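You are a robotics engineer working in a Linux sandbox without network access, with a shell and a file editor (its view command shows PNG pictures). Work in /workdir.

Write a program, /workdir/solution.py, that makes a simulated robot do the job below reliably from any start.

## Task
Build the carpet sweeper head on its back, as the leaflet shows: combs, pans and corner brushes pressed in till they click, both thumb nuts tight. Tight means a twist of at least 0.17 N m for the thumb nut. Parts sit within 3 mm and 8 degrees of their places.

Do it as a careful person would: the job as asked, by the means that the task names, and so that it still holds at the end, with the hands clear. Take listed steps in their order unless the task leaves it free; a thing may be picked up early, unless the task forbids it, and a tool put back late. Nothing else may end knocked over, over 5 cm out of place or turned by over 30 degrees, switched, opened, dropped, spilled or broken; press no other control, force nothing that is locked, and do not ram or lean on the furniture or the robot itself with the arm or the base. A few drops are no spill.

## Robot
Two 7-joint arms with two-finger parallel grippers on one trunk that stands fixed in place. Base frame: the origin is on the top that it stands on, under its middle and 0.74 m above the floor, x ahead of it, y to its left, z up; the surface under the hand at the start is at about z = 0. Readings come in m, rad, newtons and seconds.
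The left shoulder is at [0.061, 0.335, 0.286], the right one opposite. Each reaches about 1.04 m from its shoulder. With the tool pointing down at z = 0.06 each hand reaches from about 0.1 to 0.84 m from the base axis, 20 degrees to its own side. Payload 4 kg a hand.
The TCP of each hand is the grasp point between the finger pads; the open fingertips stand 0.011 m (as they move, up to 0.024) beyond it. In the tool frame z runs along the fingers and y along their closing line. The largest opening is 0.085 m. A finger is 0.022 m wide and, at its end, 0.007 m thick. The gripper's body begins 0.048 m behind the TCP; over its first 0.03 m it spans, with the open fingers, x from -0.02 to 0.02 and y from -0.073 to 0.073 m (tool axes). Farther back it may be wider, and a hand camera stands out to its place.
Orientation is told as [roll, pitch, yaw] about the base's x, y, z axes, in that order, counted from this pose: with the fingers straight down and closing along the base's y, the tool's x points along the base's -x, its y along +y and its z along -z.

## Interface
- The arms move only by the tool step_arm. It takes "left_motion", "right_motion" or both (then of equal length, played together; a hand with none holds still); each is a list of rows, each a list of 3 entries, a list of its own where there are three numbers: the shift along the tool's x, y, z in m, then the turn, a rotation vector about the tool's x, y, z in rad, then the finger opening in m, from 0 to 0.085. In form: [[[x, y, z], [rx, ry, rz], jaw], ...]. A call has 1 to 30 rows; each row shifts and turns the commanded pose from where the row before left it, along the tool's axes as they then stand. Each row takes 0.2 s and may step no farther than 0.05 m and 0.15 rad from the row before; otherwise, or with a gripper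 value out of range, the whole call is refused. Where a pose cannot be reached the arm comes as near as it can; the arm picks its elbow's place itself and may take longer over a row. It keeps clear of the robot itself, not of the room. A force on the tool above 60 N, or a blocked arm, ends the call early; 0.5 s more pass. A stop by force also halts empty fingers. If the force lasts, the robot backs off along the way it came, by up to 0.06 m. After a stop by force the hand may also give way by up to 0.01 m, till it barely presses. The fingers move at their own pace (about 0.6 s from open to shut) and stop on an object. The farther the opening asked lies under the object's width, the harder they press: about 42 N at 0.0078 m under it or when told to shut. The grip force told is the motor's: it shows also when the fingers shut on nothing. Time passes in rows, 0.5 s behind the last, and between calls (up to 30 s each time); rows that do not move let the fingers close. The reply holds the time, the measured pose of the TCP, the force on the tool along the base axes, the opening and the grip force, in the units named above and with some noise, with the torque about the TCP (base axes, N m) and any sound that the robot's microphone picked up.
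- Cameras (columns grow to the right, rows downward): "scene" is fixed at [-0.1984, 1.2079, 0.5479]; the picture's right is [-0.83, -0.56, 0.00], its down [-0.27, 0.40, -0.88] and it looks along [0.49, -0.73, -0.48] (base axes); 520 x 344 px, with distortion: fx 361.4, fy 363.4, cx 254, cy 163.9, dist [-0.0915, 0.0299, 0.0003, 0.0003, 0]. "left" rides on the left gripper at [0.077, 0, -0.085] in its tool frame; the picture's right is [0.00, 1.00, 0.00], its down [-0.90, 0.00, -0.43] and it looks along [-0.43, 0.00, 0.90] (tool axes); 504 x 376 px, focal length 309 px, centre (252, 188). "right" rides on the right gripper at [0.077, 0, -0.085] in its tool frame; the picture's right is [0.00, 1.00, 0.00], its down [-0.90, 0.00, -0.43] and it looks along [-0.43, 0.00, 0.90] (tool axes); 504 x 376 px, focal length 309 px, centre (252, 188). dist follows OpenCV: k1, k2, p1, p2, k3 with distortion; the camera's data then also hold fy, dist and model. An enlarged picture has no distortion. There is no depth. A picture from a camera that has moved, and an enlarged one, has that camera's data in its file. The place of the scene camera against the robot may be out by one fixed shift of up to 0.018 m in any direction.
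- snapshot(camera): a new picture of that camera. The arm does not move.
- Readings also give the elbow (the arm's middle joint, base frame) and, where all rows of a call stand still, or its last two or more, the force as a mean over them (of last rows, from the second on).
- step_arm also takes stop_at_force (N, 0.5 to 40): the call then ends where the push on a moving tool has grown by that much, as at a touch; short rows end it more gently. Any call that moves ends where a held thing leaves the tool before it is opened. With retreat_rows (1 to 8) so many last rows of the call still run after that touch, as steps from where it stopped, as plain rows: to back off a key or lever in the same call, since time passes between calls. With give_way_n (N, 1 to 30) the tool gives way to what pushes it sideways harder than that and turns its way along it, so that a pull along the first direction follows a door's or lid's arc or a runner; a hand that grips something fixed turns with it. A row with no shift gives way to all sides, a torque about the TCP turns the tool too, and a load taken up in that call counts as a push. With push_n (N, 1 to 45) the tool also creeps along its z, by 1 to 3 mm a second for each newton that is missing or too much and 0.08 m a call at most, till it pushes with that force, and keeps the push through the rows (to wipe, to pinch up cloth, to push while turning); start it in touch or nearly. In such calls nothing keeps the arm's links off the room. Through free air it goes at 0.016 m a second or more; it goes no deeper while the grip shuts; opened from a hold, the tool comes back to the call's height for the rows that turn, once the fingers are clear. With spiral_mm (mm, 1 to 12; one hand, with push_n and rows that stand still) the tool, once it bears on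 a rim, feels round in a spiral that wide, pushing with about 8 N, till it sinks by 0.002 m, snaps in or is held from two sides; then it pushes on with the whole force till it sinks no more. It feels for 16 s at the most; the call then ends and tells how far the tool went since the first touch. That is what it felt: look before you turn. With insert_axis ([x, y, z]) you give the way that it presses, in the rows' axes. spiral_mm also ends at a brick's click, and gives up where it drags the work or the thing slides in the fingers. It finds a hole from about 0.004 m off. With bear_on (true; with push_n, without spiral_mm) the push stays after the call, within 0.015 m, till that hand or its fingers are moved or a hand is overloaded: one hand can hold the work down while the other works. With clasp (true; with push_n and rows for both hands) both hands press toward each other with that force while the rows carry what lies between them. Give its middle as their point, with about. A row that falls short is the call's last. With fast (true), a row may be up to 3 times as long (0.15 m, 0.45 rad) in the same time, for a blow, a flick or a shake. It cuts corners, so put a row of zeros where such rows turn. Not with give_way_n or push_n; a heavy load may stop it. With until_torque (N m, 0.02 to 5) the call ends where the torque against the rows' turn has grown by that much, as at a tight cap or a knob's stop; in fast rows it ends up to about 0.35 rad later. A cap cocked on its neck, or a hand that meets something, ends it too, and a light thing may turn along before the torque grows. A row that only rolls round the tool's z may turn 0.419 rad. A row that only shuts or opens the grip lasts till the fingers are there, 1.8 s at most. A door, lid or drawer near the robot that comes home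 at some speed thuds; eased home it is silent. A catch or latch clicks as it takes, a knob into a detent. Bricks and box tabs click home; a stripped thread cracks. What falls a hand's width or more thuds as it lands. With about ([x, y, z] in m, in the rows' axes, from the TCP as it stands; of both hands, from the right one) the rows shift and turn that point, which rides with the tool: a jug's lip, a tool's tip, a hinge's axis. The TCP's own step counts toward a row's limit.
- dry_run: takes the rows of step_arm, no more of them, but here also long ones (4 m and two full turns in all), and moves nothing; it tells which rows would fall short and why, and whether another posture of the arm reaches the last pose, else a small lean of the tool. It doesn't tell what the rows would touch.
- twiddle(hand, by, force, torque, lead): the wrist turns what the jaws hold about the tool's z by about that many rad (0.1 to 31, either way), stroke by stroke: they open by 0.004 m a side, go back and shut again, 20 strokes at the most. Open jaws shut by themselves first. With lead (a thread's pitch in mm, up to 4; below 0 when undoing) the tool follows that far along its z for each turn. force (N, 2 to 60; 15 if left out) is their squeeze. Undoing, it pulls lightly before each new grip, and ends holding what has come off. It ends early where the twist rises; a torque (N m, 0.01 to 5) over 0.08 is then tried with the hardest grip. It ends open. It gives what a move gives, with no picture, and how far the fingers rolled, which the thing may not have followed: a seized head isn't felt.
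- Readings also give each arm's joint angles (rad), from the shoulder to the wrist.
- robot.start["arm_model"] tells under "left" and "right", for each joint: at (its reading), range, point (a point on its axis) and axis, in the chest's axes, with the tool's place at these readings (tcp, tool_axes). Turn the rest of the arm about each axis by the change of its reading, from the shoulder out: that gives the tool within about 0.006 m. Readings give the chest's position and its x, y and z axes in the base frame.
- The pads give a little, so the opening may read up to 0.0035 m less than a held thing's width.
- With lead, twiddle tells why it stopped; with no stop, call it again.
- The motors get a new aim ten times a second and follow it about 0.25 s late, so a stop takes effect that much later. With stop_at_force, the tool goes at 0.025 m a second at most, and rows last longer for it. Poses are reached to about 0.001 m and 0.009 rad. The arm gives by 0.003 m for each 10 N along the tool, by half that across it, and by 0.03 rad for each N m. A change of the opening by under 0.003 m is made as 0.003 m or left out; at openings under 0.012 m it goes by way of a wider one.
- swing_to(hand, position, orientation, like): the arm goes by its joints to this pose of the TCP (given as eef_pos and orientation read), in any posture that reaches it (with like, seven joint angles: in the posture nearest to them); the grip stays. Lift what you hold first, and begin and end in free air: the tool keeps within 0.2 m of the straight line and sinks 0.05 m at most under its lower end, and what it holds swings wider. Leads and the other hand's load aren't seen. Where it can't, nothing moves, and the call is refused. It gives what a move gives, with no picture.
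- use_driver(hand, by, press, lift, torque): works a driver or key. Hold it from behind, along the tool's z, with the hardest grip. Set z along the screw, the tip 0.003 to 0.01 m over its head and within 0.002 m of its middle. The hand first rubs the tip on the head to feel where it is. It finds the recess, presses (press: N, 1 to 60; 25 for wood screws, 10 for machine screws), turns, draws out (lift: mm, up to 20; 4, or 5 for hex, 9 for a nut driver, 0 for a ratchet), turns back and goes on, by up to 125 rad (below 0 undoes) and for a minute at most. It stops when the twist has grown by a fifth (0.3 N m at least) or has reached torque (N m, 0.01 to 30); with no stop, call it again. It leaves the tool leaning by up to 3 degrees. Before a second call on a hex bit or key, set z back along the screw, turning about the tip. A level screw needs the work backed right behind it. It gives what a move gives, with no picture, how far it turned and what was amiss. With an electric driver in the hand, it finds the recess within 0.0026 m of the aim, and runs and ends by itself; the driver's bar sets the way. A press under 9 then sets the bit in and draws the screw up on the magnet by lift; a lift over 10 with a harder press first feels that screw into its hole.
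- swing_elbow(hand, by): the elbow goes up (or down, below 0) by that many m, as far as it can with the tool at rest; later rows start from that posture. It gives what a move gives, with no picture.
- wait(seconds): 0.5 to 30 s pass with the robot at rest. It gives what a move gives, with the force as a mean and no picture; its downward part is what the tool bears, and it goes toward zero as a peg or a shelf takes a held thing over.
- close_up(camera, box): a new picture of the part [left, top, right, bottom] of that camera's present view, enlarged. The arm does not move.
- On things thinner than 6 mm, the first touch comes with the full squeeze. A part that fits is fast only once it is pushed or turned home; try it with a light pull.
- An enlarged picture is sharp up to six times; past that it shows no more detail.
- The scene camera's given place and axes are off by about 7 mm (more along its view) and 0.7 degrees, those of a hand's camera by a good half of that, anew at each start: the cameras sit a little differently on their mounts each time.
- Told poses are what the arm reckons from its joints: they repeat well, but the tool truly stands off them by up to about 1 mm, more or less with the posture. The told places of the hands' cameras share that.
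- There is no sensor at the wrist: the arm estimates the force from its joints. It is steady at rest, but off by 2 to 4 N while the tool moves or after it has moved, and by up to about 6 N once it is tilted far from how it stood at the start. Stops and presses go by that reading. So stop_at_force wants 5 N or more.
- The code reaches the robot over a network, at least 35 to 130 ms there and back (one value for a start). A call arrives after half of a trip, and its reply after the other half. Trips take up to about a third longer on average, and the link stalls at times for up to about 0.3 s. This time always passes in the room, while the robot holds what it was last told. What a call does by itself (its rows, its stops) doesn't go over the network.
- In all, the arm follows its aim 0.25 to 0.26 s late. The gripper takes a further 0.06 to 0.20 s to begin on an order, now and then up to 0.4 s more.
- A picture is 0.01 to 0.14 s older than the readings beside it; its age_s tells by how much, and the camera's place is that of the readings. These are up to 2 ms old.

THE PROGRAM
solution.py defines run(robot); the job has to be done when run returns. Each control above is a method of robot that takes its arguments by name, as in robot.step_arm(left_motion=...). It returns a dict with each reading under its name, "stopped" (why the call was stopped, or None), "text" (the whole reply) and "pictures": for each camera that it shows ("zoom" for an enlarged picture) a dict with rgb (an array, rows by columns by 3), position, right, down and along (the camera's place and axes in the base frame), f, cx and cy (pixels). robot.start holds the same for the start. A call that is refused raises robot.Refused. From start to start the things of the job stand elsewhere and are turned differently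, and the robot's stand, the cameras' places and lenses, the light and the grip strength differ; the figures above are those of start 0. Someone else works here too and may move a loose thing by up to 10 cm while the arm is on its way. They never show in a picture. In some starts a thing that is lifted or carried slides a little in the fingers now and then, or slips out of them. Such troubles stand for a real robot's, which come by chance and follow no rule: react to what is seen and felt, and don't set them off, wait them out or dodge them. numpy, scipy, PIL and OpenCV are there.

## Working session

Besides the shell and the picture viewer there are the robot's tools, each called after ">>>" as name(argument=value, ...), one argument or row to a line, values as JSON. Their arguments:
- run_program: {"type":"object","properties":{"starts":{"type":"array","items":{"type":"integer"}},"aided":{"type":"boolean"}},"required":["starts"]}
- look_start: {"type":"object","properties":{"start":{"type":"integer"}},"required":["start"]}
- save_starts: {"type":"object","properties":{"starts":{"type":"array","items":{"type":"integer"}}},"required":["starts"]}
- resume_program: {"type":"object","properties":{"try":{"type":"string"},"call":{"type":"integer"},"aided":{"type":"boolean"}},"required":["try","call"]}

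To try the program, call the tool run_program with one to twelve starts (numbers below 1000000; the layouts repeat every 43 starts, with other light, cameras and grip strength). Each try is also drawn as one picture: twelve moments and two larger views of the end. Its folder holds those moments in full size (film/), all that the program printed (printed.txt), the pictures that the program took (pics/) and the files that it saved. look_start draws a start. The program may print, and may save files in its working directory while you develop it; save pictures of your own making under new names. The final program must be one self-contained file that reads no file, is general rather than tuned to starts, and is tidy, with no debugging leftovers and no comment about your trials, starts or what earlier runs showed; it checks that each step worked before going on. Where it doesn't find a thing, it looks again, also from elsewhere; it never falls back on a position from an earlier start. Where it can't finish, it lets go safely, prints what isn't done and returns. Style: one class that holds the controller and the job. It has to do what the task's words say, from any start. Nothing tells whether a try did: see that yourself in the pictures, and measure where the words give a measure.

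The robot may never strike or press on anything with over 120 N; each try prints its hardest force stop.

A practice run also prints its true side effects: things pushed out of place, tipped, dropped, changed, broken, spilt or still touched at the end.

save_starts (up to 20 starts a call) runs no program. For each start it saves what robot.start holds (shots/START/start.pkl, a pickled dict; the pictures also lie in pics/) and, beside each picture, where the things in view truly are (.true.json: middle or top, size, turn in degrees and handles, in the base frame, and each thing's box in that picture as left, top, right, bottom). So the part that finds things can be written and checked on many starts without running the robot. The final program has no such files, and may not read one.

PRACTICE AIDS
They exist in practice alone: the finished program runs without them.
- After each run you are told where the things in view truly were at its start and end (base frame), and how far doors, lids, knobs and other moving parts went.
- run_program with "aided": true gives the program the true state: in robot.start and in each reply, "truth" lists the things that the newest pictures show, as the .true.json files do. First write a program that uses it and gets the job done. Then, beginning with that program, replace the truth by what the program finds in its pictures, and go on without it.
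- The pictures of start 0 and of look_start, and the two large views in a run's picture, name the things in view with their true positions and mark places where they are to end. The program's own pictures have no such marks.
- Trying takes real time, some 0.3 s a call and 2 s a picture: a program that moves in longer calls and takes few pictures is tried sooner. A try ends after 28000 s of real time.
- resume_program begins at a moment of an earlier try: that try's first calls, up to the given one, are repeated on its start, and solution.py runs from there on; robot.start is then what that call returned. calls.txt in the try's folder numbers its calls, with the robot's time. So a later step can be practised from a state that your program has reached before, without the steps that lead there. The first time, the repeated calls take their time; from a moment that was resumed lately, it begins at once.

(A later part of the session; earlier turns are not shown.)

```bash
cd /workdir && cat src/5_planning.py
```

```text
# ---------------------------------------------------------------- reach

SHOULDER = {hand: np.array([0.06, 0.33 * SIDE[hand], 0.286]) for hand in HANDS}
UPPER_ARM, FOREARM, WRIST = 0.4208, 0.3143, 0.3095
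NEAREST, FARTHEST = 0.249, 0.727
CARRY_HEIGHT = 0.082


def excess(value, easy, limit):
    """0 up to the easy value, 1 at the limit and infinite beyond it."""
    share = np.maximum((value - easy) / (limit - easy), 0)
    return np.where(share > 1, np.inf, share ** 2)


def strain(hand, tools):
    """How awkward each of these tool poses is for the arm with its elbow up; infinite out of reach."""
    x, y, z, position = np.moveaxis(tools[..., :3, :], -1, 0)
    wrist = position - WRIST * z - SHOULDER[hand]
    span, out = norm(wrist, axis=-1), norm(wrist[..., :2], axis=-1)
    pitch = np.arctan2(out, wrist[..., 2]) + np.arccos(
        np.clip((span ** 2 + FOREARM ** 2 - UPPER_ARM ** 2) / (2 * span * FOREARM), -1, 1))
    forearm = np.concatenate([wrist[..., :2] * (np.sin(pitch) / out)[..., None], np.cos(pitch)[..., None]], -1)
    bend = np.arccos(np.clip((forearm * z).sum(-1), -1, 1))
    twist = np.arctan2((forearm * y).sum(-1), (forearm * x).sum(-1))
    return (excess(span, 0.68, FARTHEST) + excess(span, 0.29, NEAREST) + excess(bend, 1.7, 1.98) + excess(bend, 0.5, 0.25)
            + 2 * excess(np.abs(twist), 1.4, 2.85) + excess(np.abs(np.arctan2(wrist[..., 1], wrist[..., 0])), 1.9, 2.5)
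            + 2 * excess(np.arccos(np.clip(-z[..., 2], -1, 1)), 0, 1.3))


def to_polar(hand, tool):
    """The wrist's radius, bearing and height about the shoulder, and the tool's lean and twist against that bearing."""
    wrist = apply(tool, (0, 0, -WRIST)) - SHOULDER[hand]
    bearing = np.arctan2(wrist[1], wrist[0])
    turned = spin(z=-bearing) @ tool @ DOWN
    quaternion = Rotation.from_matrix(turned[:3, :3]).as_quat()
    twist = wrap(2 * np.arctan2(quaternion[2], quaternion[3]))
    return np.array([norm(wrist[:2]), bearing, wrist[2], *turn_of(turned @ spin(z=-twist))[:2], twist])


def from_polar(hand, polar):
    radius, bearing, height, lean_x, lean_y, twist = polar
    return (pose(SHOULDER[hand], (0, 0, bearing)) @ pose((radius, 0, height), (lean_x, lean_y, 0)) @ spin(z=twist)
            @ DOWN @ shift(z=WRIST))


def in_span(polar, margin):
    """The polar pose with its radius brought within the arm's span."""
    least, most = (np.sqrt(max(span ** 2 - polar[2] ** 2, 0.04)) for span in (NEAREST + margin, FARTHEST - margin))
    return np.r_[np.clip(polar[0], least, most), polar[1:]]


def reachable(hand, tool, margin=0.004):
    return from_polar(hand, in_span(to_polar(hand, tool), margin))


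def eye_over(hand, point, height):
    """The tool pose from which the hand's camera looks straight down on a point, or as near as the arm gets."""
    way = point[:2] - SHOULDER[hand][:2]
    camera = pose((*point[:2], height), (0, 0, np.arctan2(way[1], way[0]))) @ DOWN @ spin(z=PI / 2)
    return reachable(hand, camera @ inv(NOMINAL_MOUNT), 0.02)


# ---------------------------------------------------------------- clearance

MARGINS = {"leaflet": 0.004, "robot": 0.006, "housing": 0.0, "rack": 0.0, "cradle": 0.0}


def clearance(points, things, table=True):
    """The distance from each point to the nearest thing, less that thing's margin, up to 0.05 m."""
    nearest = np.full(len(points), 0.05)
    for thing in things:
        shape, local = BULKS[thing.kind], apply(inv(thing.frame), points)
        close = ((local > shape.low - 0.05) & (local < shape.high + 0.05)).all(1)
        if close.any():
            away = distance(shape, local[close]) - MARGINS.get(thing.kind, 0.0005)
            nearest[close] = np.minimum(nearest[close], away)
    return np.minimum(nearest, points[:, 2]) if table else nearest


def crowding(tool, width, slack, things):
    """How cramped the hand is as it comes in along its fingers and grips; infinite where it would touch."""
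    cost = 0.0
    for opening, back in ((width, 0), (width + 2 * slack, 0), (width + 2 * slack, 0.03)):
        hand, at = gripper(round(opening / MM)), tool @ shift(z=-back)
        for points, easy, limit in ((hand.fingers, 0.002, 0.0005), (hand.links, 0.02, 0.004), (hand.body, 0.045, 0.008)):
            cost += excess(clearance(apply(at, points), things).min(), easy, limit) / 3
            if cost == np.inf:
                return cost
    return cost


# ---------------------------------------------------------------- grasps

ACROSS, LENGTHWISE = np.eye(4), spin(z=PI / 2)


def grips(kind, points, turns, width, depths, leans, slack, cost=0.0):
    """Ways to hold a part: at a point, leaning about the closing line, the fingertips' low corner a depth below it."""
    found, hand = [], gripper(round(width) + 3)
    for point, turn, depth, lean in product(points, turns, depths, [0] + [s * lean for lean in leans for s in BOTH]):
        corner = -np.sign(lean) * 0.011
        tool = (pose(np.multiply(point, MM)) @ turn @ DOWN @ shift(corner * max(0, 1 - abs(lean) / 0.8), 0, depth * MM)
                @ spin(y=lean) @ shift(-corner, 0, -fingertip(width * MM)))
        if distance(BULKS[kind], apply(tool, np.r_[hand.fingers, hand.links])).min() > 0.0005:
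            found.append(Record(tool=tool, width=width * MM, slack=slack * MM,
                                cost=cost + 0.01 * norm(point[:2]) + 0.5 * (1 - depth / depths[0])))
    return found


SIDEWAYS = [spin(x=s * PI / 2) @ spin(z=turn) for s in BOTH for turn in (0, PI)]
LEANS = (0.15, 0.3, 0.45, 0.6)
GRIPS = {
    "comb": grips("comb", [(x, 0, 28) for x in (0, -25, 25)], [ACROSS], 3, [14], LEANS, 4)
    + grips("comb", [(x, 0, 2) for x in (83.5, 81)], SIDEWAYS, 4, [4.5, 3], LEANS, 4),
    "pan": grips("pan", [(0, 0, 30)], [LENGTHWISE], 6, [12, 5], LEANS, 4)
    + grips("pan", [(0, 0, 20)], [ACROSS], 37, [8], LEANS, 4, cost=0.5),
    "wheel": grips("wheel", [(0, 0, 16)], [LENGTHWISE], 12.5, [8, 4.5, 2], [], 3),
    "roller": grips("roller", [(0, 0, 0)], [ACROSS], 17.2, [4], LEANS, 2)
    + grips("roller", [(s * 40, 0, 0) for s in BOTH], [ACROSS], 41, [6], LEANS, 3, cost=1),
    "guard": grips("guard", [(0, y, 4) for y in (0, -48, 48)], [LENGTHWISE], 29, [2.6], LEANS, 3),
    "nut": grips("nut", [(0, 0, 5.5)], [ACROSS], 24, [3.8], LEANS, 3),
    "housing": grips("housing", [(x, s * 96.4, 38) for x in (0, -50, 50) for s in BOTH], [ACROSS], 3.2, [8], LEANS, 4)
    + grips("housing", [(135, s * 80, 38) for s in BOTH], [ACROSS, spin(z=PI)], 29.7, [8], LEANS, 3, cost=2),
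    "brush": grips("brush", [(0, 0, 6)], [ACROSS], 27.8, [4.2], LEANS, 3),
}
HALF_TURNS = np.array([np.eye(4), spin(z=PI)])
ROLLS = np.array([turn @ spin(x=roll) for turn in HALF_TURNS for roll in PI / 18 * np.arange(36)])
TURNS = np.array([spin(z=turn) for turn in PI / 12 * np.arange(24)])
SYMMETRIES = {"comb": HALF_TURNS, "pan": HALF_TURNS, "guard": HALF_TURNS, "wheel": ROLLS, "roller": ROLLS,
              "nut": TURNS, "brush": TURNS, "housing": HALF_TURNS}
SEATING = dict(GRIPS, nut=GRIPS["nut"][:1])


def holds(hand, kind, frame, grip):
    """The equivalent poses of a part at that place, with the strain of holding it so there and above it."""
    frames = frame @ SYMMETRIES[kind]
    tools = frames @ grip.tool
    return frames, strain(hand, tools) + strain(hand, shift(z=0.05) @ tools)


def best_hold(hand, kind, frame, grip, things):
    """The cheapest clear way to hold a part at that place: its cost and the part's equivalent pose."""
    frames, costs = holds(hand, kind, frame, grip)
    best = np.inf, None
    for k in np.argsort(costs):
        if costs[k] >= best[0]:
            break
        cost = costs[k] + crowding(frames[k] @ grip.tool, grip.width, grip.slack, things)
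        best = (cost, frames[k]) if cost < best[0] else best
    return best


def best_grip(kind, places, things, hands=HANDS, ways=None):
    """The cheapest hand and grip that suit a part at all of these places, or None."""
    options = [(grip.cost + sum(holds(hand, kind, place, grip)[1].min() for place in places), hand, grip)
               for hand in hands for grip in ways or GRIPS[kind]]
    best = Record(cost=np.inf)
    for least, hand, grip in sorted(options, key=lambda option: option[0]):
        if least >= best.cost:
            break
        found = [best_hold(hand, kind, place, grip, things) for place in places]
        cost = grip.cost + sum(cost for cost, _ in found)
        if cost < best.cost:
            best = Record(cost=cost, hand=hand, grip=grip, frames=[frame for _, frame in found])
    return best if best.cost < np.inf else None


def find_meeting(giver, given, kind, grip, things):
    """Tool poses in the air at which both hands hold a part, the giver by its present grip; or None."""
    taker, best = OTHER[giver], None
    frames = np.tile(np.eye(4), (12000, 1, 1))
    frames[:, :3, :3] = Rotation.random(len(frames), 0).as_matrix()
    frames[:, :3, 3] = np.random.default_rng(0).uniform((0.24, -0.08, 0.17), (0.42, 0.08, 0.24), (len(frames), 3))
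    giving = frames @ given.tool
    shape, open_hand = gripper(round(given.width / MM) + 10), gripper(round(grip.width / MM) + 10)
    mine = cKDTree(apply(given.tool, np.vstack([shape.fingers, shape.links, shape.body])))
    for symmetry in SYMMETRIES[kind]:
        if mine.query(apply(symmetry @ grip.tool, np.vstack([open_hand.fingers, open_hand.links, open_hand.body])))[0].min() < 0.02:
            continue
        taking = frames @ symmetry @ grip.tool
        apart = SIDE[giver] * ((giving - taking) @ (0, 0, -WRIST, 1))[:, 1]
        costs = (strain(giver, giving) + strain(taker, taking) + excess(apart, 0.42, 0.25)
                 + strain(giver, giving @ shift(z=-0.1)) + strain(taker, taking @ shift(z=-0.11)))
        for k in np.argsort(costs)[:5]:
            cost = costs[k] + crowding(giving[k], given.width, 0.04, things) + crowding(taking[k], grip.width, 0.04, things)
            if cost < (best.cost if best else np.inf):
                best = Record(cost=cost, giver=giving[k], taker=taking[k])
    return best


def find_relay(hand, kind, grip, seat, things, views):
    """A bare spot amid the kit where the hand can stand its part upright, and from where some hand can seat it."""
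    random = np.random.default_rng(len(things))
    kit = np.array([thing.frame[:2, 3] for thing in things if thing.kind in SHAPES])
    trials = np.c_[random.choice(kit, 2500) + random.uniform(-0.2, 0.2, (2500, 2)), random.uniform(0, PI, 2500)]
    trials = trials[(trials[:, 0] > 0.08) & (trials[:, 0] < 0.62) & (np.abs(trials[:, 1] - seat[1, 3]) < 0.5)]
    body = apply(resting(kind), SKINS[kind][::1 + len(SKINS[kind]) // 30])
    room = clearance(placed(trials, body).reshape(-1, 3), things, table=False).reshape(len(trials), -1).min(1)
    trials, room = trials[room > 0.012], room[room > 0.012]
    ground = placed(trials, np.r_[body * (1, 1, 0), probes(kind, 0)[1]])
    bare = np.max([coverage([view], "bare", ground) for view in views], axis=0)
    frames = np.array([pose((x, y, 0), (0, 0, yaw)) @ resting(kind) for x, y, yaw in trials])[:, None]
    takers = [taker for taker in HANDS if best_grip(kind, [seat], things, [taker], SEATING[kind])]
    costs = (excess(room, 0.045, 0.012) + excess(bare, 1, 0.9) + norm(trials[:, :2] - seat[:2, 3], axis=1)
             + holds(hand, kind, frames, grip)[1].min(1)
             + np.min([holds(taker, kind, frames, GRIPS[kind][0])[1].min(1) for taker in takers] + [room + np.inf], 0))
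    for k in np.argsort(costs)[:15]:
        cost, frame = best_hold(hand, kind, frames[k, 0], grip, things)
        if cost + costs[k] < np.inf and best_grip(kind, [frame, seat], things, takers, SEATING[kind]):
            return frame
    return None


# ---------------------------------------------------------------- the job

def seats(kind, xs, ys, z):
    return [Record(kind=kind, place=shift(x * MM, y * MM, z * MM)) for x in xs for y in ys]


LEAFLET = (seats("comb", [0], [-47, 47], 4), seats("pan", [0], [-75.7, 75.7], 4),
           seats("wheel", [-100.2, 100.2], [-52, 52], 40), seats("roller", [0], [-22.5, 22.5], 40),
           seats("guard", [-100.2, 100.2], [0], 44), seats("nut", [-100.2, 100.2], [0], 52),
           seats("brush", [-135, 135], [-80, 80], 44))
STOCK = {"cradle": 1, "pan": 2, "comb": 2, "rack": 1, "guard": 2, "nut": 2, "brush": 4}
PRESSED = ("comb", "pan", "brush")
ENTRIES = {"comb": (0.041, 0.006), "pan": (0.041, 0.006), "wheel": (0.027, 0.007), "roller": (0.023, 0.007),
           "guard": (0.019,), "nut": (0.008,), "brush": (0.010,)}
OPEN = 0.085
GIVE = np.array([0.00015, 0.00015, 0.0004])
IN_HAND = (0.002, 0.0003, 0.002, 0.004, 0.03, 0.004)
DETOURS = sorted(product((0, 0.04, 0.1, 0.2, 0.3), (0, 0.05, 0.1, 0.17, 0.25, -0.06)), key=lambda way: 2 * way[0] + abs(way[1]))
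```

```bash
cd /workdir && cat src/6_builder.py
```

```text
class Trouble(Exception):
    """A step went wrong and may be tried again."""


class SweeperBuilder:
    """Drives both arms, keeps track of the things on the table, and does the job."""

    def __init__(self, robot):
        self.robot, self.state = robot, robot.start
        self.jaw = dict.fromkeys(HANDS, OPEN)
        self.mount = dict.fromkeys(HANDS, NOMINAL_MOUNT)
        self.held = dict.fromkeys(HANDS)
        self.things = [Record(kind="robot", frame=np.eye(4), base=None)]
        self.housing, self.overview, self.sounds = None, [], ""

    # ------------------------------------------------------------ moving

    def tool(self, hand):
        turn = Rotation.from_euler("xyz", self.state[f"{hand}_orientation"]).as_rotvec()
        return pose(self.state[f"{hand}_eef_pos"], turn) @ READING_ZERO

    def call(self, control, **arguments):
        self.state = getattr(self.robot, control)(**arguments)
        self.sounds += str(self.state.get("heard", ""))
        return self.state["stopped"]

    def rows(self, hand, poses, pace=1.0):
        """Rows that lead the tool from where it stands through these poses."""
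        rows, last = [], self.tool(hand)
        for goal in poses:
            step = inv(last) @ goal
            way, turn = step[:3, 3], turn_of(step)
            count = int(max(norm(way) / 0.049, norm(turn) / 0.147) / pace) + 1
            rows += [[(way @ pose(turn=turn * k / count)[:3, :3] / count).tolist(), (turn / count).tolist(), self.jaw[hand]]
                     for k in range(count)]
            last = goal
        return rows

    def move(self, hand, *poses, pace=1.0, rest=0, **options):
        """Go through the poses in straight lines, then rest some rows. Gives the reason if the move was stopped."""
        rows = self.rows(hand, poses, pace) + [[[0, 0, 0], [0, 0, 0], self.jaw[hand]]] * rest
        for k in range(0, len(rows), 30):
            if self.call("step_arm", **{f"{hand}_motion": rows[k:k + 30]}, **options):
                return self.state["stopped"]
        return None

    def go(self, hand, *poses, **options):
        """A move through free air."""
        if self.move(hand, *poses, **options):
            raise Trouble(f"the {hand} hand was stopped on its way")

    def settle(self, hand, goal, within=0.0005):
        """Correct the small rest of a move until the tool reads as standing at the goal."""
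        for gain in (1, 0.7, 0.7, 0.5, 0.5, 0.5):
            miss = inv(self.tool(hand)) @ goal
            if max(norm(miss[:2, 3]), abs(miss[2, 3]) / 3, 0.08 * norm(turn_of(miss))) < within:
                return
            self.go(hand, self.tool(hand) @ pose(gain * miss[:3, 3], gain * turn_of(miss)), rest=1)
        if norm((inv(goal) @ self.tool(hand))[:3, 3]) > 0.003:
            raise Trouble(f"the {hand} hand fell short")

    def force(self, hand):
        return np.array(self.state.get(f"{hand}_mean force", self.state[f"{hand}_ft_force"]))

    def bear(self, hand, push, unloaded):
        """Shift the arm's aim so that it bears straight down with that force; unloaded is its reading in the air."""
        self.move(hand, pose((self.force(hand) - unloaded - (0, 0, push)) * GIVE) @ self.tool(hand), rest=3)

    def feel(self, hand, goal, force=8):
        """Move gently towards the goal. Tells whether the hand met something."""
        return self.move(hand, goal, pace=0.1, stop_at_force=force) is not None

    def set_jaw(self, hand, opening):
        self.jaw[hand] = float(np.clip(opening, 0, OPEN))
        self.move(hand, rest=2)

    def swept(self, hand):
        """Points on the hand and on what it holds, in the tool's frame."""
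        held = self.held[hand]
        shape = gripper(round((held.width if held else self.jaw[hand]) / MM))
        return np.vstack([shape.fingers[::7], shape.links[::3], shape.body]
                         + ([apply(held.tool_part, SKINS[held.kind][::5])] if held else []))

    def aloft(self, hand, tool):
        """That tool pose, raised until the hand and its load are at carrying height."""
        return reachable(hand, shift(z=max(0, CARRY_HEIGHT - apply(tool, self.swept(hand))[:, 2].min())) @ tool)

    def travel(self, hand, goal):
        """Go to a pose at carrying height or over it, on an arc about the shoulder that clears the things."""
        start = self.aloft(hand, self.tool(hand))
        a, b, points = to_polar(hand, start), to_polar(hand, goal), self.swept(hand)
        ends = min(clearance(apply(tool, points), self.things).min() for tool in (start, goal))
        count = int(max(norm((b - a) * (1, max(a[0], b[0]), 1, 0, 0, 0)) / 0.042, norm((b - a)[3:]) / 0.12)) + 1
        for rise, inward in DETOURS:
            path, steps = [start], np.linspace(0, 1, count + 1 + int(50 * max(rise, abs(inward))))
            for t in steps[1:-1]:
                polar, bulge = a + t * (b - a), min(1, 4 * t, 4 - 4 * t)
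                polar[2] += bulge * (rise + max(a[2], b[2]) - polar[2])
                polar[0] -= bulge * inward
                path.append(self.aloft(hand, from_polar(hand, in_span(polar, 0.025 * bulge))))
            if (all(clearance(apply(tool, points), self.things).min() > min(0.015, ends - 0.002) for tool in path)
                    and self.in_reach(hand, path + [goal])):
                return self.go(hand, *path, goal, rest=1)
        raise Trouble(f"the {hand} hand has no clear way")

    def in_reach(self, hand, path):
        some = path[:-1:1 + len(path) // 20] + path[-1:]
        reply = self.robot.dry_run(**{f"{hand}_motion": self.rows(hand, some, pace=20)})
        return "fall short" not in reply["text"]

    def lookout(self, hand, bearing, radius=0.43):
        spot = SHOULDER[hand] + radius * np.array([np.cos(bearing), SIDE[hand] * np.sin(bearing), 0])
        return eye_over(hand, spot, 0.53)

    def park(self, hand):
        """Take a hand out of the other's way, high on its own side."""
        if gap(self.tool(hand), self.lookout(hand, 1.25)) > 0.03:
            self.jaw[hand] = OPEN
            self.travel(hand, self.lookout(hand, 1.25))

    def unfold(self):
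        """Bring both arms from any posture to their lookouts, elbows up."""
        for hand in HANDS:
            self.go(hand, shift(z=max(0, 0.38 - self.tool(hand)[2, 3])) @ shift(x=-0.03) @ self.tool(hand))
        for hand in sorted(HANDS, key=lambda hand: -SIDE[hand] * self.tool(hand)[1, 3]):
            goal = self.lookout(hand, 1.25)
            orientation = Rotation.from_matrix((goal @ inv(READING_ZERO))[:3, :3]).as_euler("xyz")
            self.call("swing_to", hand=hand, position=goal[:3, 3].tolist(), orientation=orientation.tolist(),
                      like=[-SIDE[hand] * 1.25, 0.1, 0, 1.6, 0, 1.0, 0])

    # ------------------------------------------------------------ seeing

    def look(self, hand):
        picture = self.robot.snapshot(camera=hand)["pictures"][hand]
        return make_view(picture, self.tool(hand), self.mount[hand], self.state[f"{hand}_opening"])

    def sweep(self, hand, radius):
        """Pictures of the table all round an arm."""
        views = []
        for bearing in (1.25, 0.42, -0.42, -1.25):
            self.travel(hand, self.lookout(hand, bearing, radius))
            views.append(self.look(hand))
        self.park(hand)
        return views

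    def calibrate(self, hand, views):
        """Find how the camera sits on the hand from where the open fingers show in its pictures."""
        fingers = Record(**vars(views[0]))
        fingers.image, fingers.camera = np.mean([view.image for view in views], axis=0), NOMINAL_MOUNT
        error, _ = align(OPEN_PADS, np.eye(4), fingers, [0.004] * 3 + [0.007] * 3, about=NOMINAL_MOUNT, blockers=[])
        self.mount[hand] = inv(error) @ NOMINAL_MOUNT
        for view in views:
            view.camera = view.tool @ self.mount[hand]

    def survey(self):
        """Find the whole kit."""
        for hand in HANDS:
            views = self.sweep(hand, 0.43)
            self.calibrate(hand, views)
            self.overview += views
        self.housing = self.add(sightings("housing", self.overview, [0], self.things)[0])
        self.add(Record(kind="leaflet", frame=find_leaflet(self.overview, self.housing.frame)[0]))
        for kind, count in STOCK.items():
            found = sightings(kind, self.overview, TILTS[kind] if kind == "comb" else [0], self.things,
                              self.housing.frame, 0.5 if count == 1 else 0.75)
            if kind == "rack":
                found.sort(key=lambda rack: -rack.quality - min(
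                    likeness(*wheel, self.overview) for wheel in contents(kind, rack.frame)))
            for thing in found[:count]:
                self.add(thing)
                for part, frame in contents(kind, thing.frame):
                    self.add(Record(kind=part, frame=frame), thing)

    def add(self, thing, base=None):
        thing.base = base
        self.things.append(thing)
        return thing

    def remove(self, thing):
        self.things = self.others(thing)

    def others(self, thing):
        return [other for other in self.things if other is not thing]

    def riders(self, thing):
        return [other for other in self.things if other.base is thing]

    def relocate(self, thing, frame):
        for rider in self.riders(thing):
            rider.frame = frame @ inv(thing.frame) @ rider.frame
        thing.frame = frame

    def blockers(self, hand, view, things):
        held = self.held[hand]
        return [view.hand] + bulks(things) + ([(BULKS[held.kind], view.tool @ held.tool_part)] if held else [])

    def track(self, hand, view, thing):
        """Measure anew a thing that stands on the table. Tells whether it is still there."""
        nearby = [other for other in self.others(thing) if gap(other.frame, thing.frame) < 0.25]
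        blockers = self.blockers(hand, view, nearby)
        frame, quality = measure(thing.kind, thing.frame, view, 1.0, blockers)
        if quality > 0.4:
            self.relocate(thing, frame)
        return quality > 0.4

    def find_again(self, hand, thing):
        """Look for a thing from further off, around where it last was."""
        self.travel(hand, eye_over(hand, thing.frame[:3, 3], 0.45))
        found = sightings(thing.kind, [self.look(hand)], TILTS.get(thing.kind, [0]),
                          [other for other in self.others(thing) if other.base is not thing], thing.frame, 0.2)
        if found:
            self.relocate(thing, found[0].frame)
        raise Trouble(f"the {thing.kind} was not in its place")

    def check_hold(self, hand, view):
        """Measure where the held part lies between the fingers."""
        held = self.held[hand]
        frame, share = align(SHAPES[held.kind], view.tool @ held.tool_part, view, IN_HAND, about=view.tool)
        held.tool_part = inv(view.tool) @ frame

    # ------------------------------------------------------------ handling parts

    def plan(self, part, seat):
        """How to take a part: so that it can go straight to its seat, or else in the easiest way."""
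        kind, others, place = part.kind, self.others(part), self.housing.frame @ seat.place
        plans = [best_grip(kind, [part.frame, place], others, HANDS, SEATING[kind])]
        for hand in HANDS if plans[0] is None else ():
            plans.append(best_grip(kind, [part.frame], others, [hand]))
            if plans[-1]:
                plans[-1].cost += 10 if best_grip(kind, [place], others, [OTHER[hand]], SEATING[kind]) else 15
        return min(filter(None, plans), key=lambda plan: plan.cost, default=None)

    def pick_up(self, part, plan):
        hand, grip = plan.hand, plan.grip
        self.park(OTHER[hand])
        self.jaw[hand] = OPEN
        part_tool = inv(part.frame) @ plan.frames[0] @ grip.tool
        self.travel(hand, reachable(hand, part.frame @ part_tool @ shift(z=-0.115)))
        view = self.look(hand)
        if not self.track(hand, view, part.base or part):
            self.find_again(hand, part.base or part)
        if part.base:
            spread = (0.0015, 0.0005, 0.0005, 0.001, 0.005, 0.01)
            part.frame = align(SHAPES[part.kind], part.frame, view, spread, about=part.frame,
                               blockers=[view.hand] + bulks(self.others(part)))[0]
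        self.grasp(hand, part, grip, part.frame @ part_tool)
        self.go(hand, shift(z=0.03) @ self.tool(hand), pace=0.2)

    def grasp(self, hand, part, grip, tool):
        self.jaw[hand] = max(0.013, grip.width + 2 * grip.slack)
        self.go(hand, tool @ shift(z=-0.04), rest=1)
        self.settle(hand, tool @ shift(z=-0.04), 0.0008)
        if self.feel(hand, tool):
            raise Trouble(f"the fingers met something at the {part.kind}")
        self.settle(hand, tool, 0.0005)
        nominal, actual = inv(tool) @ part.frame, inv(self.tool(hand)) @ part.frame
        self.set_jaw(hand, 0)
        slide = actual @ inv(nominal)
        self.remove(part)
        self.held[hand] = Record(kind=part.kind, width=grip.width, slack=grip.slack,
                                 tool_part=pose(slide[:3, 3] * (1, 0, 1), turn_of(slide) * (0, 1, 0)) @ nominal)

    def present_grip(self, hand):
        held = self.held[hand]
        return Record(tool=inv(held.tool_part), width=held.width, slack=held.slack)

    def let_go(self, hand, base=None):
        """Open the fingers a little and draw them back. Gives the part as it now rests."""
        held = self.held[hand]
        part = Record(kind=held.kind, frame=self.tool(hand) @ held.tool_part)
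        self.set_jaw(hand, max(0.012, held.width + 2 * held.slack))
        self.held[hand] = None
        self.go(hand, self.tool(hand) @ shift(z=-0.045), pace=0.25)
        return self.add(part, base)

    def deliver(self, hand, seat):
        """Take the held part to its seat or, if this hand can't, a stage nearer. Tells whether it is seated."""
        kind, place, grip = seat.kind, self.housing.frame @ seat.place, self.present_grip(hand)
        cost, frame = best_hold(hand, kind, place, grip, self.things)
        if cost < np.inf and (kind != "nut" or abs(grip.tool[2, 2]) > 0.995):
            return self.insert(hand, seat, inv(self.housing.frame) @ frame)
        spot = find_relay(hand, kind, grip, place, self.things, self.overview)
        if spot is not None:
            self.set_down(hand, spot)
            return False
        self.hand_over(hand, place)
        return self.deliver(OTHER[hand], seat)

    def set_down(self, hand, frame):
        goal = frame @ inv(self.held[hand].tool_part)
        self.travel(hand, self.aloft(hand, goal))
        self.go(hand, shift(z=0.025) @ goal, pace=0.3, rest=1)
        self.settle(hand, shift(z=0.025) @ goal, 0.001)
        self.move(hand, rest=3)
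        unloaded = self.force(hand)
        self.feel(hand, shift(z=-0.004) @ goal)
        self.bear(hand, 1, unloaded)
        self.let_go(hand)

    def hand_over(self, giver, place):
        """Pass the held part to the other hand in the air, for a grip that can seat it or stand it upright."""
        taker, held = OTHER[giver], self.held[giver]
        ranked = sorted(GRIPS[held.kind], key=lambda grip: grip.cost + min(
            best_hold(taker, held.kind, place, grip, self.things)[0], 10 + 3 * grip.tool[2, 2] + 3))
        for grip in ranked[:12]:
            meeting = find_meeting(giver, self.present_grip(giver), held.kind, grip, self.things)
            if meeting:
                break
        else:
            raise Trouble(f"the {held.kind} can't be passed to the other hand")
        self.travel(giver, meeting.giver)
        self.jaw[taker] = OPEN
        self.travel(taker, meeting.taker @ shift(z=-0.11))
        view = self.look(taker)
        expected = self.tool(giver) @ held.tool_part
        blockers = [view.hand, (gripper(round(held.width / MM)).shape, self.tool(giver))]
        frame, share = align(SHAPES[held.kind], expected, view, (0.003, 0.002, 0.003, 0.01, 0.04, 0.01),
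                             about=self.tool(giver), blockers=blockers)
        part = self.add(Record(kind=held.kind, frame=frame))
        self.grasp(taker, part, grip, frame @ inv(meeting.giver @ held.tool_part) @ meeting.taker)
        self.remove(self.let_go(giver))
        self.go(giver, reachable(giver, self.tool(giver) @ shift(z=-0.06)))
        self.park(giver)

    def insert(self, hand, seat, place):
        """Put the held part into its place in the housing."""
        held, entry = self.held[hand], ENTRIES[seat.kind]

        def goal(height=0.0):
            return self.housing.frame @ shift(z=height) @ place @ inv(held.tool_part)

        self.travel(hand, self.aloft(hand, goal(entry[0] + 0.005)))
        for height in entry:
            if height == entry[0]:
                view = self.look(hand)
                self.check_hold(hand, view)
                if not self.track(hand, view, self.housing):
                    self.find_again(hand, self.housing)
                self.go(hand, goal(height + 0.003), pace=0.3, rest=1)
                self.settle(hand, goal(height + 0.003))
                view = self.look(hand)
                self.check_hold(hand, view)
                self.track(hand, view, self.housing)
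            elif self.feel(hand, goal(height + 0.003)):
                raise Trouble("blocked")
            self.settle(hand, goal(height + 0.003))
        self.move(hand, rest=3)
        unloaded, self.sounds = self.force(hand), ""
        self.feel(hand, goal(-0.006))
        self.note("contact", hand, goal())
        if seat.kind in PRESSED:
            for push in (10, 16, 22, 28, 34, 40, 46, 50):
                if "snap" in self.sounds:
                    break
                self.bear(hand, push, unloaded)
                self.note(f"press {push}", hand, goal())
        self.bear(hand, 2, unloaded)
        if seat.kind == "nut":
            for _ in range(4):
                self.call("twiddle", hand=hand, by=31, force=15, torque=0.25, lead=1.0)
                self.note("twiddle", hand, goal())
                if "twist" in self.state["text"]:
                    break
        part = self.let_go(hand, self.housing)
        part.frame = self.housing.frame @ seat.place
        self.jaw[hand] = OPEN
        self.go(hand, reachable(hand, self.tool(hand) @ shift(z=-0.06)), rest=1)
        view = self.look(hand)
        self.track(hand, view, self.housing)
        self.seated(hand, view, part)
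        return True

    def seated(self, hand, view, part):
        blockers = [view.hand] + bulks(self.others(part))
        frame, share = align(SHAPES[part.kind], part.frame, view, (0.001, 0.001, 0.002, 0.02, 0.02, 0.01), about=part.frame,
                             blockers=blockers)
        return share

    def note(self, what, hand, goal):
        print("  ", what, np.round((self.tool(hand) - goal)[:3, 3] / MM, 1))

    # ------------------------------------------------------------ the job

    def loose(self, kind):
        return [thing for thing in self.things if thing.kind == kind and thing.base is not self.housing]

    def install(self, open_seats):
        """Seat one more part of a step. Gives the seat that was filled, if any."""
        parts = self.loose(open_seats[0].kind)
        plans = [[self.plan(part, seat) for seat in open_seats] for part in parts]
        costs = np.array([[plan.cost if plan else 99 for plan in row] for row in plans])
        i, j = min(zip(*linear_sum_assignment(costs)), key=lambda pair: costs[pair])
        self.pick_up(parts[i], plans[i][j])
        return open_seats[j] if self.deliver(plans[i][j].hand, open_seats[j]) else None

    def run(self):
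        self.unfold()
        self.survey()
        for step in LEAFLET:
            open_seats = list(step)
            while open_seats:
                filled = self.install(open_seats)
                open_seats = [seat for seat in open_seats if seat is not filled]


def run(robot):
    SweeperBuilder(robot).run()
```

```bash
cd /workdir && for f in build.py hook.py brief.py show.py crop.py lib.py ed.py resume.py restore.py x_nut.py t_plan.py t_find.py layouts.py; do echo "### $f"; cat dev/$f; done
```

```text
### build.py
import glob,sys
s=''.join(open(f).read().rstrip('\n')+'\n\n\n' for f in sorted(glob.glob('/workdir/src/[0-9]*.py'))).rstrip('\n')+'\n'
if 'final' not in sys.argv:
    s+=open('/workdir/dev/hook.py').read()
    for f in sys.argv[1:]: s+='\n'+open(f).read()
compile(s,'solution.py','exec'); open('/workdir/solution.py','w').write(s); print(len(s.splitlines()),'lines')
### hook.py


# ================= dev hook
import sys as _sys, pickle as _pk, time as _tm, traceback as _tb, io as _io
_log = open('log.txt', 'w'); _out = _sys.stdout; _print = print; _N = [0, 0]; _B = [None]
np.set_printoptions(precision=2, suppress=True, linewidth=220)
def _l(*a): _print(*a, file=_log, flush=True)
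def print(*a, **k): _l('#', *a)
def _who():
    f = _sys._getframe(2); n = []
    while f and f.f_code.co_name not in ('run', '_run'): n.append(f.f_code.co_name); f = f.f_back
    return '/'.join([x for x in n[::-1] if x not in ('call', 'move', 'go', 'install', 'deliver', '<genexpr>')][-3:])
class _Robot:
    def __init__(s, r): s._r = r; s.start = r.start; s.Refused = r.Refused
    def __getattr__(s, name):
        def f(**k):
            t0 = _tm.time(); r = getattr(s._r, name)(**k); _N[0] += 1
            if 'time' in r and 'left_eef_pos' in r:
                h = k.get('hand') or ('left' if 'left_motion' in k else 'right')
                extra = [x for x in r['text'].split('\n') if not x.startswith(('left', 'right', 'chest', 'time', 'truth')) and x]
                known = ('eef_pos', 'orientation', 'ft_force', 'mean force', 'torque', 'opening', 'grip_force', 'joint angles', 'elbow', "z of")
                extra += [x for x in r['text'].split('\n') if x.startswith(('left', 'right')) and not x.split(':')[0].endswith(known)]
                _l(f"c{_N[0]} t{r['time']:.0f} {h[0]} {_who()} n{len(k.get(h + '_motion', []))}", np.round(np.array(r[h + '_eef_pos']) * 1e3, 1), 'F', r.get(h + '_mean force', r[h + '_ft_force']),
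                   f"o{r[h + '_opening'] * 1e3:.1f} g{r[h + '_grip_force']:.0f}", ' | '.join(extra)[:330])
            elif name == 'dry_run' and 'fall short' in r['text']: _l(f'c{_N[0]} dry', _who(), r['text'][:260])
            s.truth = r.get('truth')
            return r
        return f
_mv = make_view
def make_view(picture, *a):
    v = _mv(picture, *a); v.rgb = picture['rgb']; _N[1] += 1; v.id = _N[1]; v.fits = []; b = _B[0]; _flush()
    v.meta = dict(who=_who(), call=_N[0], args=a, f=picture['f'], cx=picture['cx'], cy=picture['cy'], truth=getattr(b.robot, 'truth', None),
                  things=[(t.kind, t.frame.copy()) for t in b.things], held={h: x and dict(vars(x)) for h, x in b.held.items()})
    _B[1:] = [v]; _l(f'c{_N[0]} view {v.id}', v.meta['who']); return v
def _flush():
    for v in _B[1:]:
        cv2.imwrite(f'v{v.id:03}.png', v.rgb[:, :, ::-1]); _pk.dump((v.meta, v.fits), open(f'v{v.id:03}.pkl', 'wb'))
_al = align
def align(shape, frame, view, spread, about=None, blockers=None, mask=None):
    f, q = _al(shape, frame, view, spread, about, blockers, mask); w = _who()
    if 'fit_blob' not in w and 'sightings' not in w:
        kind = ([k for k, s in SHAPES.items() if s is shape] + ['?'])[0]; A = pose(frame[:3, 3]) if about is None else about; d = inv(A) @ f @ inv(frame) @ A
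        _l(f"   fit {kind}{'' if mask is None else ' mask'} q{q:.2f}", np.round(d[:3, 3] * 1e3, 1), np.round(np.degrees(turn_of(d)), 1))
        if mask is None and kind != '?': view.fits.append((kind, f, q, edge_model(shape, f, view, f, [view.hand] if blockers is None else blockers, False)[0].astype(np.float32)))
    return f, q
def run(robot):
    b = _B[0] = SweeperBuilder(_Robot(robot)); t0 = _tm.time()
    try:
        if '_dev' in globals(): _dev(b)
        else: b.run()
    except Exception: _l(_tb.format_exc()); _print(_tb.format_exc()[-400:])
    _flush(); _l('END', round(_tm.time() - t0), 'cpu', round(_tm.process_time()))
    _print(''.join([x for x in open('log.txt') if x.startswith('#') and not x.startswith('#   ')][-8:])[-700:], 'real', round(_tm.time() - t0))
### brief.py
import sys,re,glob
d=sorted(glob.glob(f'/workdir/runs/*_start{sys.argv[1]}'))[-1] if '_' not in sys.argv[1] else '/workdir/runs/'+sys.argv[1]
a=int(sys.argv[2]) if len(sys.argv)>2 else 0; b=int(sys.argv[3]) if len(sys.argv)>3 else 10**6; c=0
for l in open(d+'/log.txt'):
    m=re.match(r'c(\d+)',l); c=int(m[1]) if m else c
    if not a<=c<=b: continue
    l=l.rstrip().replace("the force on the tool changed by as much as was asked; the commanded pose now lies on the row's line, as far along as the tool got","TOUCH").replace('stopped in row','row').replace(' (left hand)','').replace(' (right hand)','').replace('; the commanded pose is now the measured one','')
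    l=re.sub(r' +',' ',l)
    if len(sys.argv)>4 and not re.search(sys.argv[4],l): continue
    print(l[:400] if m or l[0]=='#' else f'  {l[:200]}')
### show.py
import sys,pickle,cv2,numpy as np,glob
# show.py run cols scale ids...
d=glob.glob(f'/workdir/runs/*{sys.argv[1]}')[-1] if not sys.argv[1][0].isdigit() or '_' in sys.argv[1] else sorted(glob.glob(f'/workdir/runs/*_start{sys.argv[1]}'))[-1]
cols=int(sys.argv[2]);k=float(sys.argv[3]);ims=[]
for a in sys.argv[4:]:
  r=a.rstrip('r').split('-')
  for i in range(int(r[0]),int(r[-1])+1):
    im=cv2.resize(cv2.imread(f'{d}/v{i:03}.png'),None,fx=k,fy=k,interpolation=cv2.INTER_CUBIC if k>1 else cv2.INTER_AREA); m,fits=pickle.load(open(f'{d}/v{i:03}.pkl','rb'))
    if not a.endswith('r'):
      for kind,f,q,px in fits:
        for p in np.round((px+.5)*k-.5).astype(int): im[p[1],p[0]]=(255,255,0) if kind in('housing','rack','cradle') else (255,0,255) if kind in('comb','nut') else (0,255,255)
    cv2.putText(im,f"{i} {m['who']} "+' '.join(f'{x[0]}{x[2]:.2f}' for x in fits),(2,10),0,.4,(255,255,255),1); ims.append(im)
while len(ims)%cols: ims.append(ims[0]*0)
cv2.imwrite('/workdir/v/a.png',np.vstack([np.hstack(ims[i:i+cols]) for i in range(0,len(ims),cols)]))
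### crop.py
import sys; sys.path.insert(0,'/workdir/dev')
from lib import *
# crop.py start kind halfwidth scale cols ids
s,kind,h,k,cols=sys.argv[1],sys.argv[2],int(sys.argv[3]),float(sys.argv[4]),int(sys.argv[5]); ims=[]
for a in sys.argv[6:]:
  r=a.rstrip('r').split('-')
  for i in range(int(r[0]),int(r[-1])+1):
    v=load(s,i); f=[x for x in v.fits if x[0]==kind]
    c=project(v,f[-1][1][:3,3]) if f else np.array([252,188]); x0=int(np.clip(c[0]-h,0,504-2*h)); y0=int(np.clip(c[1]-h,0,376-2*h))
    im=cv2.resize(np.clip((v.rgb[y0:y0+2*h,x0:x0+2*h,::-1]/255.)**.7*290,0,255).astype('u1'),None,fx=k,fy=k,interpolation=cv2.INTER_CUBIC)
    if not a.endswith('r'):
      for kd,F,q,px in v.fits:
        for p in np.round((px-[x0,y0]+.5)*k-.5).astype(int):
            if (p>=0).all() and (p<len(im)-1).all(): im[p[1]:p[1]+2,p[0]:p[0]+2]=(255,255,0) if kd!=kind else (255,0,255)
    cv2.putText(im,f"{i} {v.meta['who'][:12]}",(2,12),0,.45,(255,255,255),1); ims.append(im)
mont(ims,cols)
### lib.py
import glob,pickle,time,sys,os
for _f in sorted(glob.glob('/workdir/src/[0-9]*.py')): exec(compile(open(_f).read(),_f,'exec')) if _f[13]<'6' else None
np.set_printoptions(precision=2,suppress=True,linewidth=200)
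def oldview(f,mount=NOMINAL_MOUNT):
    p,tr=pickle.load(open(f,'rb')); T=np.eye(4); T[:3,3],T[:3,:3]=p['tool']
    v=make_view(p,T,mount,0.085); v.truth=tr; v.rgb=p['rgb']; return v
def draw(im,view,shape,T,col=(0,255,255),k=1,blockers=None):
    px=edge_model(shape,T,view,T,[view.hand] if blockers is None else blockers,False)[0]
    for q in np.round((px+.5)*k-.5).astype(int): im[q[1],q[0]]=col
def canvas(view,k=1): return cv2.resize(np.ascontiguousarray(view.rgb[:,:,::-1]),None,fx=k,fy=k,interpolation=cv2.INTER_CUBIC)
def mont(ims,cols,out='/workdir/v/a.png'):
    ims=list(ims)
    while len(ims)%cols: ims.append(ims[0]*0)
    cv2.imwrite(out,np.vstack([np.hstack(ims[i:i+cols]) for i in range(0,len(ims),cols)]))
def calview(s,h,i):
    v=oldview(f'/workdir/runs/007_start{s}/s_{h}{i}.pkl'); T0=v.tool; v.camera=NOMINAL_MOUNT
    T,q=align(OPEN_PADS,np.eye(4),v,[.004]*3+[.007]*3,about=NOMINAL_MOUNT,blockers=[]); v.camera=T0@inv(T)@NOMINAL_MOUNT; return v
def rundir(s): return sorted(glob.glob(f'/workdir/runs/*_start{s}'))[-1] if '_' not in str(s) else f'/workdir/runs/{s}'
def load(s,i):
    d=rundir(s); m,fits=pickle.load(open(f'{d}/v{i:03}.pkl','rb')); rgb=cv2.imread(f'{d}/v{i:03}.png')[:,:,::-1]
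    v=make_view(dict(rgb=rgb,f=m['f'],cx=m['cx'],cy=m['cy']),*m['args']); v.rgb=rgb; v.meta=m; v.fits=fits
    v.things=[Record(kind=k,frame=f) for k,f in m['things']]; v.held={h:x and Record(**x) for h,x in m['held'].items()}; return v
### ed.py
def sub(f,*pairs):
    import glob
    f=glob.glob(f'/workdir/src/{f}_*.py')[0] if isinstance(f,int) else f
    s=open(f).read()
    for a,b in zip(pairs[::2],pairs[1::2]):
        if isinstance(a,tuple):
            i=s.index(a[0]); j=s.index(a[1],i) if a[1] else len(s); s=s[:i]+b+s[j:]
        else:
            assert a in s,a; s=s.replace(a,b)
    open(f,'w').write(s)
### resume.py
"""resume.py RUN VIEW script.py : build solution.py that restores the builder's state of that view and runs _exp(b)."""
import sys,pickle,base64,subprocess,glob
sys.path.insert(0,'/workdir/dev'); from lib import rundir
d=rundir(sys.argv[1]); i=int(sys.argv[2]); L=lambda k:pickle.load(open(f'{d}/v{k:03}.pkl','rb'))[0]
m=L(i); mounts={}
for k in range(1,len(glob.glob(d+'/v*.pkl'))+1):
    a=L(k)['args']
    if k>8: mounts[a[1].tobytes()]=a[1]
st=m.get('state') or dict(things=m['things'],held=m['held'],mount=m['args'][1])
open('/tmp/_res.py','w').write(f"import base64\n_S=_pk.loads(base64.b64decode({base64.b64encode(pickle.dumps(st))!r}))\n"+open('/workdir/dev/restore.py').read()+open(sys.argv[3]).read())
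subprocess.run(['python3','/workdir/dev/build.py','/tmp/_res.py']); print('try',d,'call',m['call'])
### restore.py
def _dev(b):
    b.things=[Record(kind=k,frame=f,base=None) for k,f in _S['things']]; b.housing=[t for t in b.things if t.kind=='housing'][0]
    for t in b.things:
        if t.kind in SHAPES and t is not b.housing and gap(t.frame,b.housing.frame)<.16 and t.frame[2,3]>.003: t.base=b.housing
    b.held={h:x and Record(**x) for h,x in _S['held'].items()}; b.mount=dict.fromkeys(HANDS,_S['mount'])
    for h in HANDS:
        if b.held[h]: b.jaw[h]=0
    b.call('wait',seconds=0.5); _exp(b)
### x_nut.py
def _exp(b):
    h='right'; held=b.held[h]
    v=b.look(h); f,q=align(SHAPES['nut'],v.tool@held.tool_part,v,(.002,.0003,.0001,.001,.001,.001),about=v.tool); held.tool_part=inv(v.tool)@f; b.track(h,v,b.housing)
    print('tool_part',held.tool_part[:3,3]*1e3)
    def getseat(): return min([b.housing.frame@s.place for s in LEAFLET[5]],key=lambda s:gap(s,b.tool(h)))
    seat=getseat(); base=b.tool(h)@held.tool_part; base[:3,3]=seat[:3,3]
    def goal(dz,ang,off=(0,0)): return shift(off[0],off[1],dz)@base@spin(z=-ang)@inv(held.tool_part)
    def st(w):
        d=(b.tool(h)@held.tool_part)[:3,3]-seat[:3,3]
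        print(w,'d',np.round(d*1e3,1),'F',np.round(b.force(h)-U,1),'Tz',b.state[h+'_torque'][2],'j7',b.state[h+'_joint angles'][6]); return d
    U=np.zeros(3); j7=lambda:b.state[h+'_joint angles'][6]
    a0=0
    for k in range(3):
        a0-=2.5-j7(); b.go(h,*[goal(.02,a) for a in np.linspace(a0+2.5-j7(),a0,8)],rest=1)
    for off,turns,da,sp in (((0,0),(0,.3,.8,1.6,3,4.6),0,0),((.003,0),(0,.8,1.6,3),1.5,4),((0,-.0012),(0,.8,1.6,3,4.2),.5,0),((-.002,.002),(0,1.5),2.5,4)):
        print('=== off',off); a1=a0+da
        b.go(h,goal(.014,a1,off)); v=b.look(h); b.track(h,v,b.housing); seat[:3,3]=base[:3,3]=getseat()[:3,3]
        b.settle(h,goal(.012,a1,off)); b.move(h,rest=3); U=b.force(h); st('above')
        b.move(h,goal(0,a1,off),pace=.04,stop_at_force=6); b.bear(h,3,U); d=st('touch'); last=0
        if sp:
            b.call('step_arm',right_motion=[[[0,0,0],[0,0,0],0]]*3,push_n=8,spiral_mm=sp); b.bear(h,3,U); d=st('spiral')
        for t in turns:
            n=int((t-last)/.14)+1
            if t: b.move(h,*[goal(d[2],a1+last+(t-last)*(k+1)/n,d[:2]) for k in range(n)],rest=2,push_n=4); last=t
            b.move(h,rest=3); d=st(f'turned {t}')
            b.bear(h,-3,U); e=st('   pull')
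            b.move(h,shift(z=-.004)@b.tool(h),pace=.04,stop_at_force=6); b.bear(h,3,U); d=st('   down')
        n=int(last/.12)+3
        b.move(h,*[goal(d[2]+.001*(k+1)/n,a1+last-(last+.3)*(k+1)/n,d[:2]) for k in range(n)],rest=3); st('back')
        b.move(h,shift(z=.008)@b.tool(h),pace=.03,rest=3); st('lift'); v=b.look(h)
        print([(x['centre'],x['yaw'],x['tilt']) for x in b.robot.truth if x['name'] in('thumb nut','sweeper housing')])
### t_plan.py
exec(open('/workdir/dev/layouts.py').read())
print({k:len(v) for k,v in GRIPS.items()})
for s in map(int,sys.argv[1:]):
    T=layout(s); H=[t for t in T if t.kind=='housing']
    if not H: print(s,'no housing'); continue
    H=H[0].frame; out=[]; t0=time.time()
    for step in LEAFLET:
        k=step[0].kind; parts=[t for t in T if t.kind==k]; o=k+':'
        for seat in step:
            p=parts.pop() if parts else None
            T=[t for t in T if t is not p]; F=H@seat.place
            b=p and best_grip(k,[p.frame,F],T)
            if b: o+=b.hand[0]+(f'{b.cost:.0f}' if b.cost>2 else '')
            else:
                a=p and best_grip(k,[p.frame],T); b=best_grip(k,[F],T)
                if p is None and b: o+='-'
                else: o+='('+('?' if p is None else a.hand[0] if a else 'XXX')+('~' if p and p.frame[2,2]<.5 else '>')+(b.hand[0] if b else 'XXX')+')'
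            if k=='nut' and not any(np.isfinite(holds(h,k,F,GRIPS[k][0])[1].min()) for h in HANDS): o+='!'
            T.append(Record(kind=k,frame=F))
        out.append(o)
    print(s,H[:2,3],int(np.degrees(turn_of(H)[2])),' '.join(out),f'{time.time()-t0:.0f}s',flush=True)
### t_find.py
exec(open('/workdir/dev/lib.py').read())
NAME={'housing':'sweeper housing','comb':'brush comb','pan':'dust pan','guard':'wheel guard','nut':'thumb nut','brush':'corner brush','rack':'sweeper wheel','cradle':'brush roller'}
for s in sys.argv[1:]:
    views=[calview(s,h,i) for h in HANDS for i in range(4)]
    tr={(t['name'],tuple(t['centre'])):t for v in views for t in v.truth}
    for f in glob.glob(f'/workdir/shots/{s}/pics/*.true.json'):
        import json
        tr.update({(t['name'],tuple(t['centre'])):t for t in json.load(open(f))['things']})
    t0=time.time(); [colour_mask(v,'red') for v in views]; print('start',s,'masks',round(time.time()-t0,2))
    allf=[]; known=[Record(kind='robot',frame=np.eye(4))]
    for kind in ['housing','cradle','pan','comb','rack','guard','nut','brush']:
        t0=time.time(); F=sightings(kind,views,TILTS[kind] if kind=='comb' else (0,),known,None if kind=='housing' else H,dict(rack=.45,cradle=.5).get(kind,.75))
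        if kind=='housing': H=F[0].frame; known.append(Record(kind='leaflet',frame=find_leaflet(views,H)[0]))
        known+=F[:dict(housing=1,rack=1,cradle=1,brush=4).get(kind,2)]
        T=np.array([t['centre'] for t in tr.values() if t['name']==NAME[kind]]).reshape(-1,3)
        if kind in('rack','cradle'): T=T.mean(0)[None]
        out=[]
        for f in F:
            c=apply(f.frame,(BULKS[kind].low+BULKS[kind].high)/2); e=norm(T[:,:2]-c[:2],axis=1).min()*1e3 if len(T) else -1
            out.append(f"{f.quality:.2f}{'L' if f.frame[2,2]<.5 else ''}/{e:.0f}")
        print(f' {kind} n={len(T)} {time.time()-t0:.1f}s',' '.join(out)); allf+=F
    t0=time.time(); L,q=find_leaflet(views,H); print(' leaflet',L[:2,3]-H[:2,3],turn_of(L)[2].round(2),round(q,2),round(time.time()-t0,1))
    ims=[]
    for v in views:
        im=canvas(v)
        for f in allf: draw(im,v,SHAPES[f.kind],f.frame)
        P=project(v,apply(L,np.array([(-.097+.55*u,a,.835*u) for a,u in((-.21,0),(.21,0),(.21,.31),(-.21,.31))])))
        cv2.polylines(im,[np.clip(P,-3000,3000).astype(np.int32)],True,(0,255,0)); ims.append(im)
    mont(ims,4,f'/workdir/v/f{s}.png')
### layouts.py
exec(open('/workdir/dev/lib.py').read())
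import json
KIND={'sweeper housing':'housing','brush comb':'comb','dust pan':'pan','wheel guard':'guard','thumb nut':'nut','corner brush':'brush','sweeper wheel':'wheel','brush roller':'roller'}
def tframe(t):
    k=KIND[t['name']]; c=np.array(t['centre']); yaw=np.radians(t['yaw'])
    if k=='comb' and t['tilt']>45: return pose((c[0],c[1],0),(0,0,yaw))@resting('comb',1.728)
    z=c[2] if k in('wheel','roller') else c[2]-t['size'][2]/2
    return pose((c[0],c[1],0 if abs(z)<.0012 else z),(0,0,yaw))
def layout(s):
    tr={}
    for f in glob.glob(f'/workdir/shots/{s}/pics/*.true.json'):
        tr.update({(t['name'],tuple(t['centre'])):t for t in json.load(open(f))['things'] if t['name'] in KIND})
    T=[Record(kind=KIND[t['name']],frame=tframe(t)) for t in tr.values()]
    for k,h,n in(('wheel','rack',4),('roller','cradle',2)):
        P=[t.frame for t in T if t.kind==k]
        if len(P)==n: F=P[0].copy(); F[:3,3]=np.mean([p[:3,3] for p in P],0)*[1,1,0]; T.append(Record(kind=h,frame=F))
    return T+[Record(kind='robot',frame=np.eye(4))]
```

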